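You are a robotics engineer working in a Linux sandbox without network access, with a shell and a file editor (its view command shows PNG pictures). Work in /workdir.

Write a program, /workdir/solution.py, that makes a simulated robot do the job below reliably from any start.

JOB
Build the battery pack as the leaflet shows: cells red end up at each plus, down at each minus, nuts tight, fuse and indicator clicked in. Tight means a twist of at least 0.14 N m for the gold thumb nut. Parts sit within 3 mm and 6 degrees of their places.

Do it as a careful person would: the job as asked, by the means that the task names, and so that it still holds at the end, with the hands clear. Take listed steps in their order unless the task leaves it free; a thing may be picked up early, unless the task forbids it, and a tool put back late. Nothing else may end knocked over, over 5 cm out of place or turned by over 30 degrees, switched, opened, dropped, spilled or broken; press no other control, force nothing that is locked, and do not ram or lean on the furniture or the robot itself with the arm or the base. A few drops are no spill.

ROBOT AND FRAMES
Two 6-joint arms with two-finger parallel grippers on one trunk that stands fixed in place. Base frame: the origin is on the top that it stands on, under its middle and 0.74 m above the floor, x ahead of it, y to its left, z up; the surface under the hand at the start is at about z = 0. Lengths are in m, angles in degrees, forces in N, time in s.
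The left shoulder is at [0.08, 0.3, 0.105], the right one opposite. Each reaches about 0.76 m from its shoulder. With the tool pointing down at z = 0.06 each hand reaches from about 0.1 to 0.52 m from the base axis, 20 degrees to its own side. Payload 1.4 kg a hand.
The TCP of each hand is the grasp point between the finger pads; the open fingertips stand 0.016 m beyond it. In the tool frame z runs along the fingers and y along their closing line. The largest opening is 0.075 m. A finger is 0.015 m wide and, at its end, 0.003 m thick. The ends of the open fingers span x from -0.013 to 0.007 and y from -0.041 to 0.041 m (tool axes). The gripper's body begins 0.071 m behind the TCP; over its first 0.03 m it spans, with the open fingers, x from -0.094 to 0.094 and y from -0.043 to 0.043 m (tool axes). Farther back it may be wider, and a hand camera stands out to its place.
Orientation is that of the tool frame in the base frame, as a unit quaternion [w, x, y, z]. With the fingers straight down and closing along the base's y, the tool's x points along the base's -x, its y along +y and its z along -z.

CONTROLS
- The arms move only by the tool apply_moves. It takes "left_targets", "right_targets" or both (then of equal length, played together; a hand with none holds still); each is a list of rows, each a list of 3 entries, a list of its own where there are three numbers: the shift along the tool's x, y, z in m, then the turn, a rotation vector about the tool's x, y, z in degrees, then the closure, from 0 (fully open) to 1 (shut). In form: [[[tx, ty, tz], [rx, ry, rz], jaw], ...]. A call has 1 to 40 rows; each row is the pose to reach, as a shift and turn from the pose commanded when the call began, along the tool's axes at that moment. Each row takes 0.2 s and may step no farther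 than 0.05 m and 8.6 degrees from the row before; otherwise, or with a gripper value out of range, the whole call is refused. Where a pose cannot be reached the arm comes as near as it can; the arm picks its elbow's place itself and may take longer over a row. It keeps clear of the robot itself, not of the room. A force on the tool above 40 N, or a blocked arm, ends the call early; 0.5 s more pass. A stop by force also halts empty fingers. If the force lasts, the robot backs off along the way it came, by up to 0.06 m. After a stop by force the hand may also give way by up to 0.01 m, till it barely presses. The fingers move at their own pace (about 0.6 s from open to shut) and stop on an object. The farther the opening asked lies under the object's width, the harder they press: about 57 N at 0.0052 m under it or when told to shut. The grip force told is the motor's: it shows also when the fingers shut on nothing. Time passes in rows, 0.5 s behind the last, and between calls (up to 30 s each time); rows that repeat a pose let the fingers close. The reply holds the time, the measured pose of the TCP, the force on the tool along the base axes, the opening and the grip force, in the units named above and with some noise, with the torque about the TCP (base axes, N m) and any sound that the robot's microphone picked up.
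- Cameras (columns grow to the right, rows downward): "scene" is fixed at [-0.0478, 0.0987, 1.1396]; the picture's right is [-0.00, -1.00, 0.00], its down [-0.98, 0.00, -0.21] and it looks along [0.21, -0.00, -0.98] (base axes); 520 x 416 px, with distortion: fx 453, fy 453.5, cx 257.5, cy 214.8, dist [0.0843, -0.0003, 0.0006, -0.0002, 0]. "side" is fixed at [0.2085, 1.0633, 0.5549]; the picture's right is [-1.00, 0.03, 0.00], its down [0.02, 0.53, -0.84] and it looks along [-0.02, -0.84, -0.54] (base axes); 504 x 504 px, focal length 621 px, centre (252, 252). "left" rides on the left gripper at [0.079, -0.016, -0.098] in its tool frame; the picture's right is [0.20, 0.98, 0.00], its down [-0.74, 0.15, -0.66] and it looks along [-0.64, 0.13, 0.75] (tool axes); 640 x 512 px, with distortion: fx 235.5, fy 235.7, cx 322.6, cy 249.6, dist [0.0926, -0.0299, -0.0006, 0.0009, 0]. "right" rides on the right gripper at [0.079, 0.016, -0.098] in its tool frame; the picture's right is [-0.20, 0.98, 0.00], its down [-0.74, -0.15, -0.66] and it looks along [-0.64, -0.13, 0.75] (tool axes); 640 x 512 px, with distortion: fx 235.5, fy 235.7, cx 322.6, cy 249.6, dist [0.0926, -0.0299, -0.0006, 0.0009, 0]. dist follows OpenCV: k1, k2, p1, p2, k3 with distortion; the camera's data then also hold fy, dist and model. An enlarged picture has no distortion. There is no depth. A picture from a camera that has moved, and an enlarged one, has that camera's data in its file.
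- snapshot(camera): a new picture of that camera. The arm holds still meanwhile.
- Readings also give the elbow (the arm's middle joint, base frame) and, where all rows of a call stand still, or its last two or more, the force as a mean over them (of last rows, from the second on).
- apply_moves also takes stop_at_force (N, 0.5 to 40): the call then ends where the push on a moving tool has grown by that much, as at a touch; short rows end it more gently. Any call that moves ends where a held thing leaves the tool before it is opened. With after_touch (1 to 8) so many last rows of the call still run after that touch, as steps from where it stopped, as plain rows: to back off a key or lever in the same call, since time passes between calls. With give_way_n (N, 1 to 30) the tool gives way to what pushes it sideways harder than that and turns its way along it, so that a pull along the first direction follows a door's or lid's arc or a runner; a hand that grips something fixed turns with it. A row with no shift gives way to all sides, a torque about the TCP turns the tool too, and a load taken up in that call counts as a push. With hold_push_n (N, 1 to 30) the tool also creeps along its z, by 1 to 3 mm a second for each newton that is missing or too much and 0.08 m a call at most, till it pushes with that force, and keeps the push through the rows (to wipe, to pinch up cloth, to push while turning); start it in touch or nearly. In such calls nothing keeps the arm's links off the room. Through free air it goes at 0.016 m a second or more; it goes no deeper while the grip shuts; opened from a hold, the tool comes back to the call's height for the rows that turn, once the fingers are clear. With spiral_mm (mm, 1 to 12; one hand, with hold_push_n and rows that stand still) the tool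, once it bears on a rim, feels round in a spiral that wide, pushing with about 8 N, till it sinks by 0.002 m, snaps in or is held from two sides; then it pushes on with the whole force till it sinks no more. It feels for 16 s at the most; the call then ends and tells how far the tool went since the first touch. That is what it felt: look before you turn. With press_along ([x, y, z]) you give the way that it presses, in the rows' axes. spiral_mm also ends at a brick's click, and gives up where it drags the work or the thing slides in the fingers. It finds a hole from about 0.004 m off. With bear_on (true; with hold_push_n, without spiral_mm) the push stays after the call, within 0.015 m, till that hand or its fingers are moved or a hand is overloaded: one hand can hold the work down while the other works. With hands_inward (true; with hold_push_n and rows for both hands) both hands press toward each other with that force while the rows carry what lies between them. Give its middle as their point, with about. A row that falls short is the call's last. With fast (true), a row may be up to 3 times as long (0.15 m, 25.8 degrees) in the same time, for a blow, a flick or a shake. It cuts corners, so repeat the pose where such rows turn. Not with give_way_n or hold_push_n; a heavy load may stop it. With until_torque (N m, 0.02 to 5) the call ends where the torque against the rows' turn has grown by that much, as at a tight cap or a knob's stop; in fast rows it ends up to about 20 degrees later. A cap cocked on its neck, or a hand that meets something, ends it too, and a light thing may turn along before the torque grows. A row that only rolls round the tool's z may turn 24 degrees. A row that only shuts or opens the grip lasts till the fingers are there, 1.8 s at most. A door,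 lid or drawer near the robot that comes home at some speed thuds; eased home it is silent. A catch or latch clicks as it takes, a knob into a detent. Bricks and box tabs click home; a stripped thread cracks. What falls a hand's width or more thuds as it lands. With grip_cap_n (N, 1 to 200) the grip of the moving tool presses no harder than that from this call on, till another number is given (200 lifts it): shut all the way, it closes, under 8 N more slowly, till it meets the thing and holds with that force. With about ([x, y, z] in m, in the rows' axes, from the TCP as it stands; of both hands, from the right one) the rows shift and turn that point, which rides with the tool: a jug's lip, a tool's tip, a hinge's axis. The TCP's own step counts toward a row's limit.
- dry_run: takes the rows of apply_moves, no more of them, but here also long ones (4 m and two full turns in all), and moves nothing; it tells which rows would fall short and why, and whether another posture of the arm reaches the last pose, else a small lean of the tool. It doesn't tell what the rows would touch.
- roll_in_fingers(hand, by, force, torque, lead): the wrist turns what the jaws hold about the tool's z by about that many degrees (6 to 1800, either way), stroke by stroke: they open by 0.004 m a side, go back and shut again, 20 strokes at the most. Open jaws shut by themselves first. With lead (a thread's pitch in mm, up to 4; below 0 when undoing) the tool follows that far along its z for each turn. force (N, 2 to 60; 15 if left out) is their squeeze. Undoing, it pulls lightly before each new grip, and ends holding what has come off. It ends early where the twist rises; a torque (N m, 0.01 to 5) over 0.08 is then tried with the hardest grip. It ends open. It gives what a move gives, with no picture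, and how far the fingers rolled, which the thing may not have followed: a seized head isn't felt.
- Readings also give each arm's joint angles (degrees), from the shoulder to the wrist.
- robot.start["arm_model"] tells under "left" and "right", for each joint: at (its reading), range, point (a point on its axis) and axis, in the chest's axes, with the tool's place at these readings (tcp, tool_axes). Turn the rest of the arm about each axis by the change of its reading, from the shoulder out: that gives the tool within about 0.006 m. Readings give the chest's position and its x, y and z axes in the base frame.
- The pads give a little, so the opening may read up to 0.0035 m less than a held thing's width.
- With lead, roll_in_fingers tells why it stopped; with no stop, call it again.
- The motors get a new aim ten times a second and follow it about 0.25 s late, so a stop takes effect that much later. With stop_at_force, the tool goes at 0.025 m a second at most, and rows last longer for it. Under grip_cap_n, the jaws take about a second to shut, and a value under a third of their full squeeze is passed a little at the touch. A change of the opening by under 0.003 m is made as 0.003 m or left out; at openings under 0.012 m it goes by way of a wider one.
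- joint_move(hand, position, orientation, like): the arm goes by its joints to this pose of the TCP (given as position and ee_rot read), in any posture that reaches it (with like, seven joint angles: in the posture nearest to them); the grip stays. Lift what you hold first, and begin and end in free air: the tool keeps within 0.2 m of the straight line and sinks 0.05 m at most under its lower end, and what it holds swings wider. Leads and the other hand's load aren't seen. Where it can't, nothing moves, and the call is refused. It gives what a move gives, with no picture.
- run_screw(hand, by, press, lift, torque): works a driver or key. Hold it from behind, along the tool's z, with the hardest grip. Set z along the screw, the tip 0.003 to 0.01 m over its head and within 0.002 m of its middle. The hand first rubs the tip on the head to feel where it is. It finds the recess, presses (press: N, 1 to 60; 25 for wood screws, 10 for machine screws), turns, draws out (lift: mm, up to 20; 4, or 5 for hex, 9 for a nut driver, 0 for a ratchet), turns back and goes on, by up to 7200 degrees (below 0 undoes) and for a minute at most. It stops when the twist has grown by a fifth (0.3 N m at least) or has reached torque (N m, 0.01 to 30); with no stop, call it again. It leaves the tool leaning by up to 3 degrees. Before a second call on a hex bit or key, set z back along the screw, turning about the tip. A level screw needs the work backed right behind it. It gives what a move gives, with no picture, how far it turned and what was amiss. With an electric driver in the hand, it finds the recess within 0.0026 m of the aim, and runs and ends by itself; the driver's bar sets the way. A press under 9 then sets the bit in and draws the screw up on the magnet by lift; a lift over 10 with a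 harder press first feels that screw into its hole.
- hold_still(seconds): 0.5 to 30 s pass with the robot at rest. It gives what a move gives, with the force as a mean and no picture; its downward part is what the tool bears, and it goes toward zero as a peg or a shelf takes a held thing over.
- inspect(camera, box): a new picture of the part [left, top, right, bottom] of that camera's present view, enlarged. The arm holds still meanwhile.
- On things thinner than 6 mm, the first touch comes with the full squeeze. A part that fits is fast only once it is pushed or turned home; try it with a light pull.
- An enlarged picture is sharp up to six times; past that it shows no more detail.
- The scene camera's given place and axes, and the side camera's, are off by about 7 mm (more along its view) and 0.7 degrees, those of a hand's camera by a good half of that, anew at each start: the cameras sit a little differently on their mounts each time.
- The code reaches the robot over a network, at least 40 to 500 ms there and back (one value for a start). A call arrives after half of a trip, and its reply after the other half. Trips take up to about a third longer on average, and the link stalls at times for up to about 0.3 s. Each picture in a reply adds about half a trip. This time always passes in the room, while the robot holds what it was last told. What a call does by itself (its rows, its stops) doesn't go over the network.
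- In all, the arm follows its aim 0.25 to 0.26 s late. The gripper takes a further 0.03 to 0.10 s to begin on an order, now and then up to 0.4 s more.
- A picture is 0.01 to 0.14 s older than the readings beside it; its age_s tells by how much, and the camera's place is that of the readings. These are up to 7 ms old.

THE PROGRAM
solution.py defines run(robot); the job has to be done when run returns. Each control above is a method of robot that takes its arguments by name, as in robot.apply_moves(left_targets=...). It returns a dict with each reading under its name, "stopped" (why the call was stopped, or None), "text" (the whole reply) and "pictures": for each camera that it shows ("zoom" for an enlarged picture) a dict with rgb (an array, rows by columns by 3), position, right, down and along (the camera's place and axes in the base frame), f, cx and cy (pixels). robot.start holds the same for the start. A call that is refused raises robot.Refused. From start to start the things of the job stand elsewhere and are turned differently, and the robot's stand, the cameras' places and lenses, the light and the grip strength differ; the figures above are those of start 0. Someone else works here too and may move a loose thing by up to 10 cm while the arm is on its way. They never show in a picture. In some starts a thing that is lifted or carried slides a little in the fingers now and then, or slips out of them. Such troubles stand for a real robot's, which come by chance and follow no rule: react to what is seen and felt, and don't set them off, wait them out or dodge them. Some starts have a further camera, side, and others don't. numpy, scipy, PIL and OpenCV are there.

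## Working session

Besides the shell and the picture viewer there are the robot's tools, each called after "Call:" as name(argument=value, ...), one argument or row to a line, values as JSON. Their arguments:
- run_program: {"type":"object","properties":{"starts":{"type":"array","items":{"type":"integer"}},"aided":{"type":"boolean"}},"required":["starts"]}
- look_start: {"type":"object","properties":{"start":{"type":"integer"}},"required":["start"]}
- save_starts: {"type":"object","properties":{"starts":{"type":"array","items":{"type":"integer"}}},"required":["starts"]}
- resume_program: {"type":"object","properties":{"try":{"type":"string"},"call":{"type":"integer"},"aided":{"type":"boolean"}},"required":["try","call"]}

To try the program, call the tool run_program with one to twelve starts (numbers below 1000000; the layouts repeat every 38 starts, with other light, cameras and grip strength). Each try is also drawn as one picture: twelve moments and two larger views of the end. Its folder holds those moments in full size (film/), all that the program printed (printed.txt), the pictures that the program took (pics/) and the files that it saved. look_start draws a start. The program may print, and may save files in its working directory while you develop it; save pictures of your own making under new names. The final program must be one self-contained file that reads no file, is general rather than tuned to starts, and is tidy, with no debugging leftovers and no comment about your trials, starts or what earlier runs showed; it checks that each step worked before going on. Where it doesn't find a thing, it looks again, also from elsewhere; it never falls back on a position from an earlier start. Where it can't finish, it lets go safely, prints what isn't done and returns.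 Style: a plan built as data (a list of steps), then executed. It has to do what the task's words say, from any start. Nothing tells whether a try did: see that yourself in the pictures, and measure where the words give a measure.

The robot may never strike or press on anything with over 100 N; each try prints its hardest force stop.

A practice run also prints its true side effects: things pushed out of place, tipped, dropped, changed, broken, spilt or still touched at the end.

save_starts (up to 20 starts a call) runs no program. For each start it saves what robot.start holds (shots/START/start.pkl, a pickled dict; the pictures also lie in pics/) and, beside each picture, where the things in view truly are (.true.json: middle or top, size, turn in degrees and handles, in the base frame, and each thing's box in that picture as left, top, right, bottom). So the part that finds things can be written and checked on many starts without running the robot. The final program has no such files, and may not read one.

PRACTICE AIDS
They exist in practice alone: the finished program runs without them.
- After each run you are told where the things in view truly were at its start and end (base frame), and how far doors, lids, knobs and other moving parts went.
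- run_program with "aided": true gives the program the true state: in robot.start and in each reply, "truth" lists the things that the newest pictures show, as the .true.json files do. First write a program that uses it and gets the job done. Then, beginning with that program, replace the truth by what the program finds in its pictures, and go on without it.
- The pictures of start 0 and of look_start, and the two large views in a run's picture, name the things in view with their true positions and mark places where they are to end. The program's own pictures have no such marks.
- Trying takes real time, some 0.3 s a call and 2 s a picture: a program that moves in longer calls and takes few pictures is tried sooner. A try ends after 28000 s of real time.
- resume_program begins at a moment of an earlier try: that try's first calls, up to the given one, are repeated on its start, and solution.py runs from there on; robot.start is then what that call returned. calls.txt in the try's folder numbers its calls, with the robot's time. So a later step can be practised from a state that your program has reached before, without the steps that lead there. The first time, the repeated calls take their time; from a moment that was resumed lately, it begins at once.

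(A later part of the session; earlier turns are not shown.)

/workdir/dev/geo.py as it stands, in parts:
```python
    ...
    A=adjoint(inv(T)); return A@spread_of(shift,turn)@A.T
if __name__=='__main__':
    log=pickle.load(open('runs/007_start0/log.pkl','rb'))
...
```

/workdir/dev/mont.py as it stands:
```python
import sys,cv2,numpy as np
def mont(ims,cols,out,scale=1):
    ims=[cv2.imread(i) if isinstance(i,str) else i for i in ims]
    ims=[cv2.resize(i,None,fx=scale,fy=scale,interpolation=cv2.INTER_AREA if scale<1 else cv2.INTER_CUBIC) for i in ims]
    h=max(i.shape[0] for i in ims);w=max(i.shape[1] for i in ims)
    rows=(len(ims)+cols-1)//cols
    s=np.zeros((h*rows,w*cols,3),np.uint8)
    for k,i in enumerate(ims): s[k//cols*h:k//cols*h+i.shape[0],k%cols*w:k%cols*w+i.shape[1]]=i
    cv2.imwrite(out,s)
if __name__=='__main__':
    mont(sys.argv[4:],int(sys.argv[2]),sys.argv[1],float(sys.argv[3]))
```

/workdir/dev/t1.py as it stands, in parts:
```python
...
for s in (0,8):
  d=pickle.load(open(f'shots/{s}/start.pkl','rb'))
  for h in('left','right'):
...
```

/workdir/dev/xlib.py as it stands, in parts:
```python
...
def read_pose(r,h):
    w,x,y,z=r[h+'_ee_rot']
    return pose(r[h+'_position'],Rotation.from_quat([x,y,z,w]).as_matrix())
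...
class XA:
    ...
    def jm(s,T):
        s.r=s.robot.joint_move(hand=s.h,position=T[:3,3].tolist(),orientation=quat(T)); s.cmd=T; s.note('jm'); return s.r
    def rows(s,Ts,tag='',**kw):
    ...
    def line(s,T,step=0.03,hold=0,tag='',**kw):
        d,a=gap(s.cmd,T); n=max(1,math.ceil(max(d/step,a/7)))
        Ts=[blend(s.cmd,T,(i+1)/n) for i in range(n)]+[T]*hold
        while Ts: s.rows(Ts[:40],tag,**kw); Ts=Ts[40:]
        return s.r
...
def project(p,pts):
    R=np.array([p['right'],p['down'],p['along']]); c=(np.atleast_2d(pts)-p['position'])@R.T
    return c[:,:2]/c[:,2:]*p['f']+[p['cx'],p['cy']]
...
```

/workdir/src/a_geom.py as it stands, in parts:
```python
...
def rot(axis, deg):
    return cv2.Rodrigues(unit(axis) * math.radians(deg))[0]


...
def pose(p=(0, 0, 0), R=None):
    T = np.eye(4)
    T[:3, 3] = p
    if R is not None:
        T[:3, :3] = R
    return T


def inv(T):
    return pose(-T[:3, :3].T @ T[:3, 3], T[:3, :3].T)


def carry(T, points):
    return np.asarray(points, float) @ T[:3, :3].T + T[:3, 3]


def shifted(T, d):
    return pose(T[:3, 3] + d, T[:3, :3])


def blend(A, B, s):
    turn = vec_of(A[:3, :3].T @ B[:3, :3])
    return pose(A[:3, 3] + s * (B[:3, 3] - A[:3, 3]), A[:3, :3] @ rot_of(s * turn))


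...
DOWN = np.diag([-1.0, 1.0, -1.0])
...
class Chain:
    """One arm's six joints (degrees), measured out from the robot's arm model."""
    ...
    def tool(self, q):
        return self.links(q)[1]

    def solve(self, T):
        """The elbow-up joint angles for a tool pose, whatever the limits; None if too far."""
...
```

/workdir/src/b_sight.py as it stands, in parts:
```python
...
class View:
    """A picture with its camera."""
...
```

View /workdir/view/a.png

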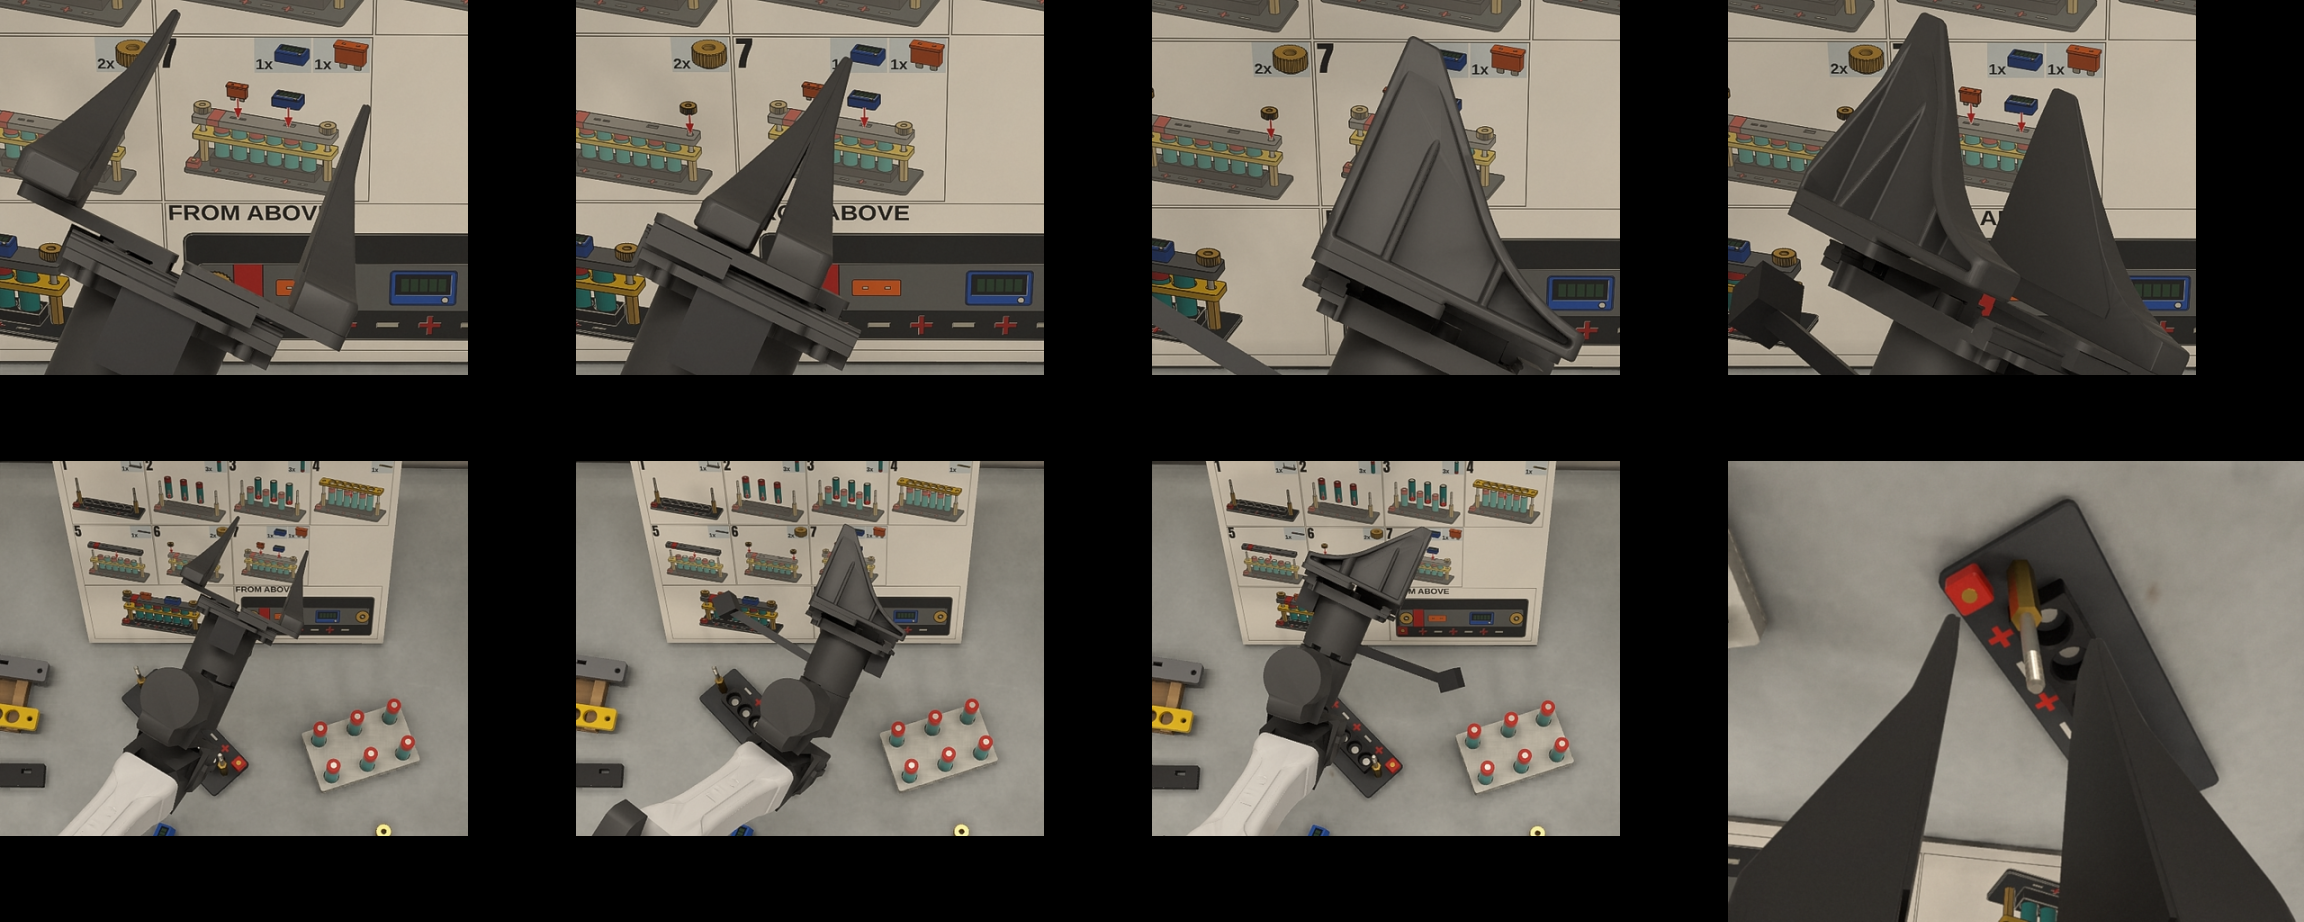

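```bash
cd /workdir; cat > dev/rect.py <<'E'
from geo import *
from xlib import read_pose
def rectify(v,T,ax,ay,rx,ry,s,grid=10):
    xs=np.arange(rx[0],rx[1],1/s);ys=np.arange(ry[0],ry[1],1/s)
    gx,gy=np.meshgrid(xs,ys)
    P=carry(T,(gx.reshape(-1,1)*ax+gy.reshape(-1,1)*ay)*1e-3)
    uv=v.project(P).reshape(*gx.shape,2).astype(np.float32)
    im=cv2.remap(v.rgb[:,:,::-1],uv[...,0],uv[...,1],cv2.INTER_CUBIC)
    im=(255*(im/255.)**0.7).astype(np.uint8); o=im.copy()
    for x in range(int(np.ceil(rx[0]/grid))*grid,rx[1],grid):
        cv2.line(o,(int((x-rx[0])*s),0),(int((x-rx[0])*s),9999),(0,255,255) if x else (0,0,255),1)
    for y in range(int(np.ceil(ry[0]/grid))*grid,ry[1],grid):
        cv2.line(o,(0,int((y-ry[0])*s)),(9999,int((y-ry[0])*s)),(0,255,255) if y else (0,0,255),1)
    im=cv2.addWeighted(im,0.65,o,0.35,0)
    for x in range(int(np.ceil(rx[0]/grid))*grid,rx[1],grid*2): cv2.putText(im,str(x),(int((x-rx[0])*s),10),0,0.35,(255,0,0),1)
    for y in range(int(np.ceil(ry[0]/grid))*grid,ry[1],grid*2): cv2.putText(im,str(y),(0,int((y-ry[0])*s)),0,0.35,(255,0,0),1)
    return im
if __name__=='__main__':
    log={e['name']:e for e in pickle.load(open('runs/009_start0/log.pkl','rb')) if e['tag']=='pic'}
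    ims=[]
    for n,ax,rx,ry,s in(('g90_1',X,(-100,30),(-90,30),5),('g0_0',Y,(-70,70),(-90,30),5),('w-90_0',X,(-130,130),(-230,30),2.4),('w0_0',Y,(-130,130),(-230,30),2.4)):
        e=log[n];v=View(e['pic']);T=read_pose(e['r'],'left')
        ims.append(rectify(v,T,ax,Z,rx,ry,s,10 if s>3 else 20))
    mont(ims,2,'view/a.png')
E
python3 dev/rect.py
```

```text
(no output)
```

View /workdir/view/a.png

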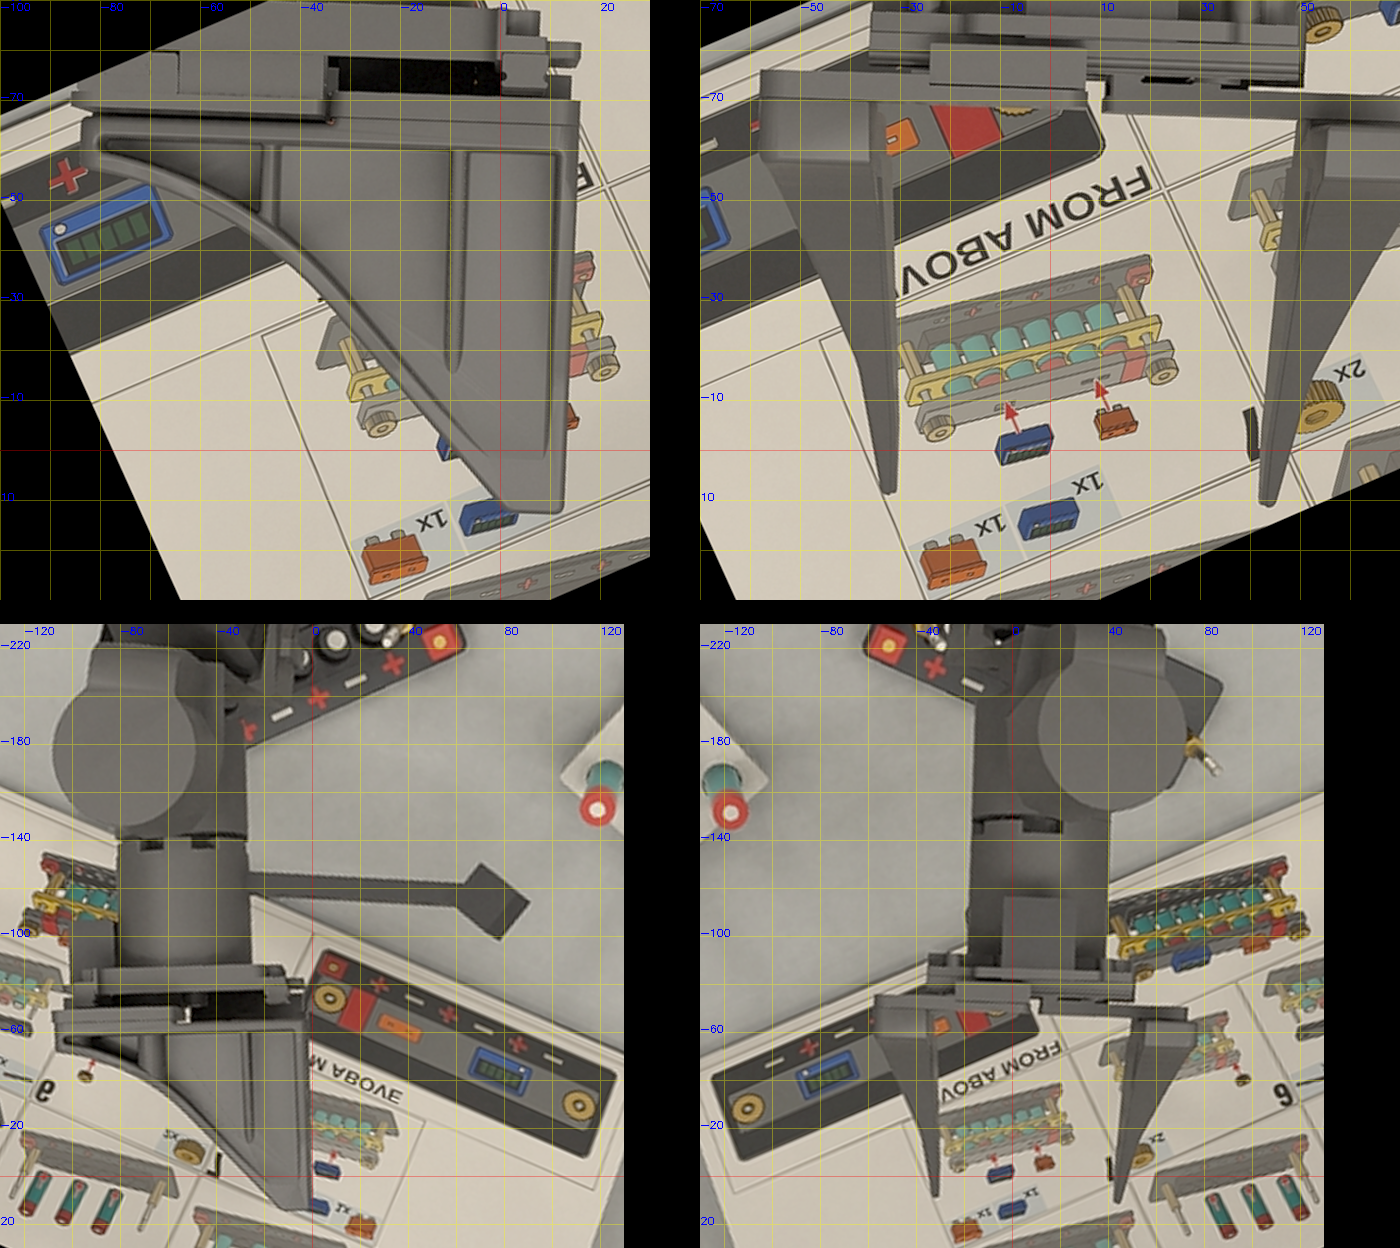

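```bash
cd /workdir
python3 - <<'E'
import sys,json,pickle; sys.path.insert(0,'dev')
from mont import *
ims=[]
for s in range(38):
    d=pickle.load(open(f'shots/{s}/start.pkl','rb')); im=d['pictures']['scene']['rgb'][:,:,::-1].copy(); cv2.putText(im,str(s),(5,40),0,1.4,(0,255,255),3); ims.append(im)
    for c in('scene','left','right','side'):
        for t in json.load(open(f'shots/{s}/pics/000_{c}.true.json'))['things']:
            if c=='scene' and t['size'][0]>0.25: print(s,t['name'],t['centre'],t['size'],t['yaw'],t['tilt'])
mont(ims[:20],5,'view/a.png',0.75);mont(ims[20:],5,'view/b.png',0.75)
E
```

```text
16 leaflet [0.593, 0.216, 0.133] [0.42, 0.193, 0.265] -90.0 0
19 leaflet [0.562, -0.047, 0.133] [0.42, 0.193, 0.265] -84.0 0
30 leaflet [0.594, -0.33, 0.133] [0.42, 0.193, 0.265] -90.0 0
31 leaflet [0.5, 0.064, 0.133] [0.42, 0.193, 0.265] -90.0 0
```

View /workdir/view/a.png

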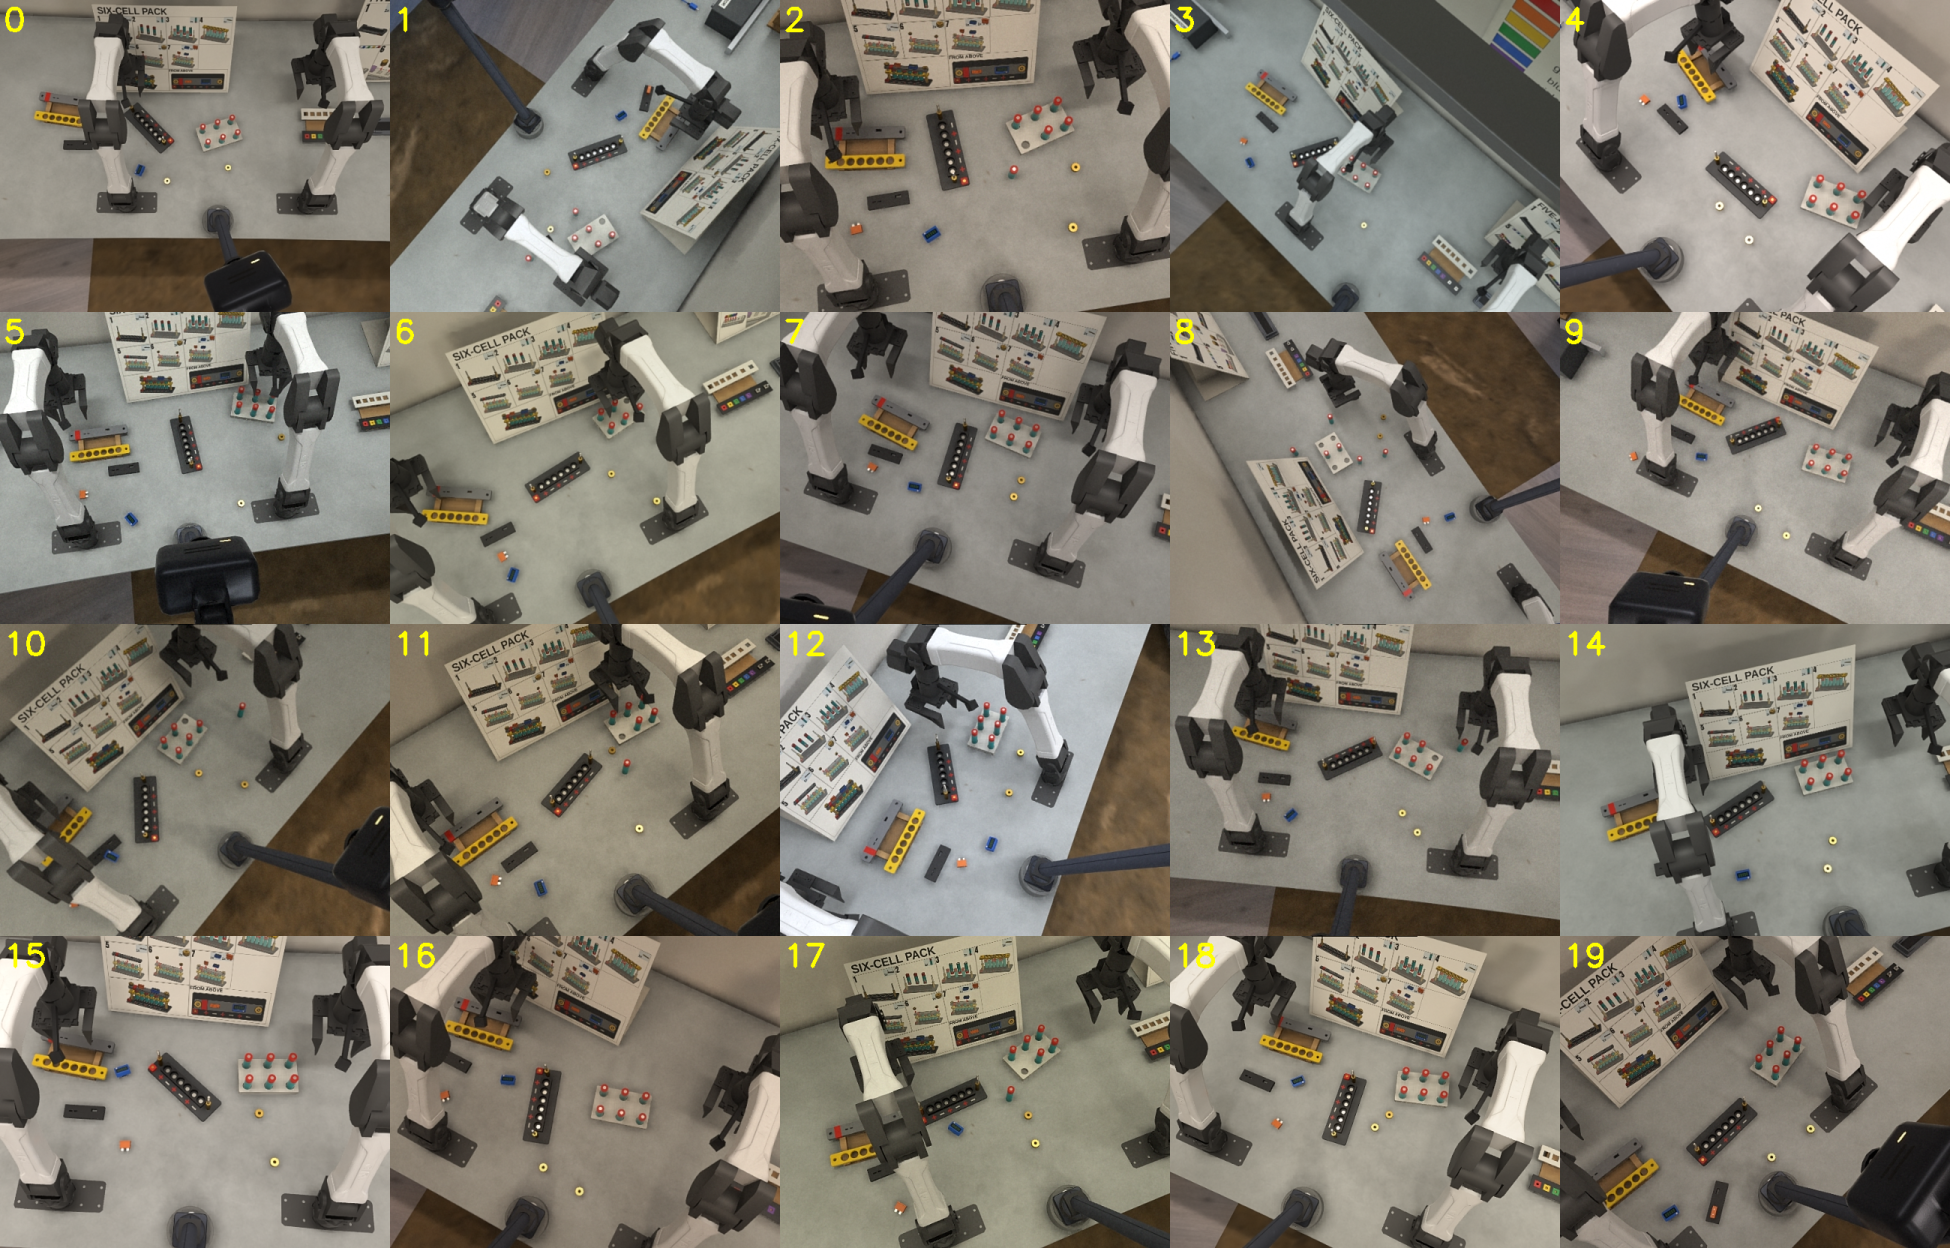

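View /workdir/view/b.png

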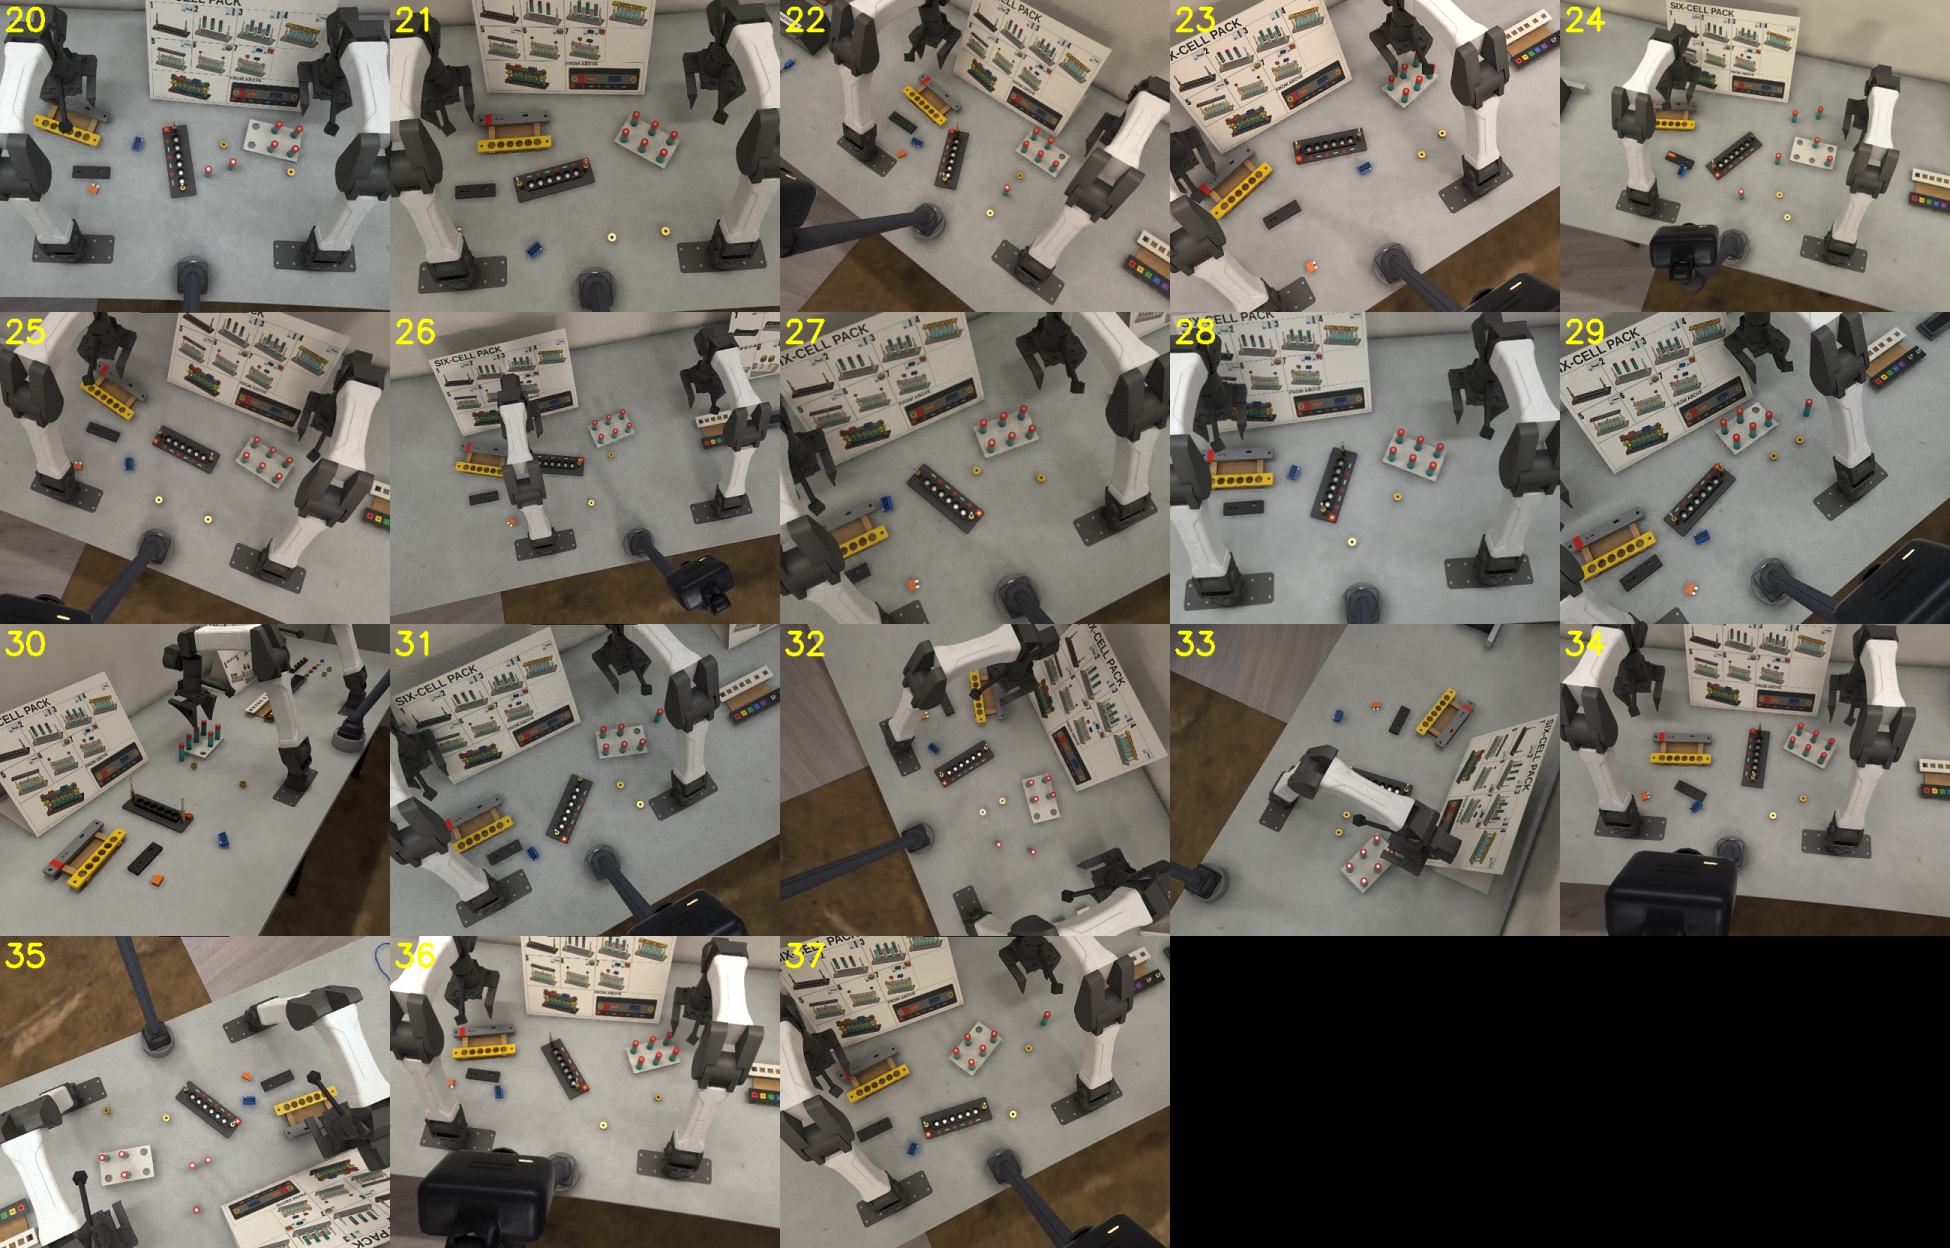

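```bash
cd /workdir
cat > solution.py <<'E'
import sys; sys.path.insert(0,'/workdir/dev')
from xlib import *
def run(robot):
    log=[]; rng=np.random.default_rng(1)
    a=XA(robot,'right',log)
    T0=pose((0.30,-0.22,0.125),DOWN)
    a.jm(T0)
    res={}
    try:
      for rep in range(7):
        for mode in('int1','int.6','dither','hold','slow'):
            T=pose(T0[:3,3]+rng.uniform(-1,1,3)*[0.05,0.05,0.01],rot(Z,rng.uniform(-60,60))@DOWN)
            a.line(T,tag=mode+'0'); err=lambda:(a.T[:3,3]-T[:3,3])*1000
            es=[err()]
            if mode.startswith('int'):
                for i in range(4):
                    a.rows([blend(a.cmd,T@inv(a.T)@a.cmd,float(mode[3:]))],tag=mode); es.append(err())
            elif mode=='dither':
                for k in range(2):
                    q=a.c.solve(a.cmd)
                    a.rows([a.c.tool(q+np.array([1,1,-1,1,1,1])*s) for s in(0.9,-0.8,0.7,-0.6,0.5,-0.4,0.3,-0.2,0)],tag=mode); es.append(err())
            elif mode=='hold':
                for i in range(3): a.rows([a.cmd]*(1,4,8)[i],tag=mode); es.append(err())
            else:
                T=shifted(T,[0,0,-0.012]); a.line(T,step=0.0015,tag=mode); es.append(err())
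                T=shifted(T,[0,0,-0.004]); a.line(T,step=0.001,tag=mode); es.append(err())
            res.setdefault(mode,[]).append(es)
    finally:
        pickle.dump(log,open('log.pkl','wb'))
    np.set_printoptions(precision=2)
    for m,es in res.items():
        es=np.array(es); print(m,'mean',es.mean(0).round(1).tolist(),'\n    std',es.std(0).round(1).tolist())
E
```

```text
(no output)
```

Call:
run_program(
  starts=[14],
)

```text
start 14: the program ran to its end; ended at 225 s after 141 calls; force stops 0; side effects: none; picture: runs/010_start14/film.png
truly, at the start (base frame, m): pack base middle [0.363, 0.174, 0.046], turned -70.0 degrees; lithium cell middle [0.37, -0.026, 0.037], turned -89.0 degrees; lithium cell middle [0.371, -0.078, 0.037], turned -89.0 degrees; lithium cell middle [0.371, -0.13, 0.037], turned -89.0 degrees; lithium cell middle [0.424, -0.026, 0.037], turned -89.0 degrees; lithium cell middle [0.425, -0.078, 0.037], turned -89.0 degrees; lithium cell middle [0.425, -0.13, 0.037], turned -89.0 degrees; spacer frame middle [0.38, 0.432, 0.02], turned -84.0 degrees; contact bridge middle [0.449, 0.439, 0.021], turned -84.0 degrees; gold thumb nut middle [0.146, -0.008, 0.007], turned -56.0 degrees; gold thumb nut middle [0.212, -0.044, 0.007], turned 6.0 degrees; plug-in fuse middle [0.158, 0.327, 0.005], turned 143.0 degrees; charge indicator middle [0.186, 0.206, 0.008], turned -93.0 degrees; frame rest middle [0.415, 0.436, 0.008], turned -84.0 degrees; fuse holder middle [0.255, 0.375, 0.005], turned -90.0 degrees; switch plate middle [0.37, -0.485, 0.021], turned -90.0 degrees
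truly, at the end (base frame, m): pack base middle [0.363, 0.174, 0.046], turned -70.0 degrees; lithium cell middle [0.37, -0.026, 0.037], turned -89.0 degrees; lithium cell middle [0.371, -0.078, 0.037], turned -89.0 degrees; lithium cell middle [0.371, -0.13, 0.037], turned -89.0 degrees; lithium cell middle [0.424, -0.026, 0.037], turned -89.0 degrees; lithium cell middle [0.425, -0.078, 0.037], turned -89.0 degrees; lithium cell middle [0.425, -0.13, 0.037], turned -89.0 degrees; spacer frame middle [0.38, 0.432, 0.02], turned -84.0 degrees; contact bridge middle [0.449, 0.439, 0.021], turned -84.0 degrees; gold thumb nut middle [0.146, -0.008, 0.007], turned -56.0 degrees; gold thumb nut middle [0.212, -0.044, 0.007], turned 6.0 degrees; plug-in fuse middle [0.158, 0.327, 0.005], turned 143.0 degrees; charge indicator middle [0.186, 0.206, 0.008], turned -93.0 degrees; cell block middle [0.398, -0.078, 0.008], turned -89.0 degrees; frame rest middle [0.415, 0.436, 0.008], turned -84.0 degrees; fuse holder middle [0.255, 0.375, 0.005], turned -90.0 degrees
int1 mean [[-0.4, -0.7, -0.0], [-0.2, -0.1, 0.1], [-0.2, 0.1, 0.1], [0.1, 0.2, 0.0], [0.5, 0.2, 0.0]] 
    std [[2.0, 1.0, 0.6], [0.7, 0.3, 0.5], [0.4, 0.5, 0.4], [0.8, 0.3, 0.3], [1.3, 0.4, 0.2]]
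int.6 mean [[-0.8, -0.2, 0.2], [-0.3, -0.4, -0.1], [-0.4, -0.2, -0.2], [-0.5, -0.3, -0.4], [-0.2, -0.0, -0.4]] 
    std [[2.1, 1.3, 0.9], [1.0, 0.3, 0.6], [0.4, 0.6, 0.5], [0.5, 0.4, 0.5], [0.4, 0.4, 0.4]]
dither mean [[-0.1, -0.1, 0.1], [-0.4, -0.2, -0.8], [-0.5, -0.5, -0.5]] 
    std [[2.3, 1.2, 1.1], [0.6, 0.2, 0.6], [0.5, 0.3, 0.6]]
hold mean [[-0.0, -0.1, 0.4], [-0.1, -0.1, 0.3], [-0.1, -0.1, 0.3], [-0.1, -0.1, 0.3]] 
    std [[1.4, 0.8, 1.0], [1.3, 0.8, 1.0], [1.3, 0.7, 1.0], [1.2, 0.7, 1.0]]
slow mean [[0.1, 0.2, -0.2], [0.4, 0.0, 1.7], [0.2, 0.1, 1.9]] 
    std [[1.7, 1.0, 0.7], [0.3, 0.8, 1.5], [0.3, 0.6, 1.6]]
```

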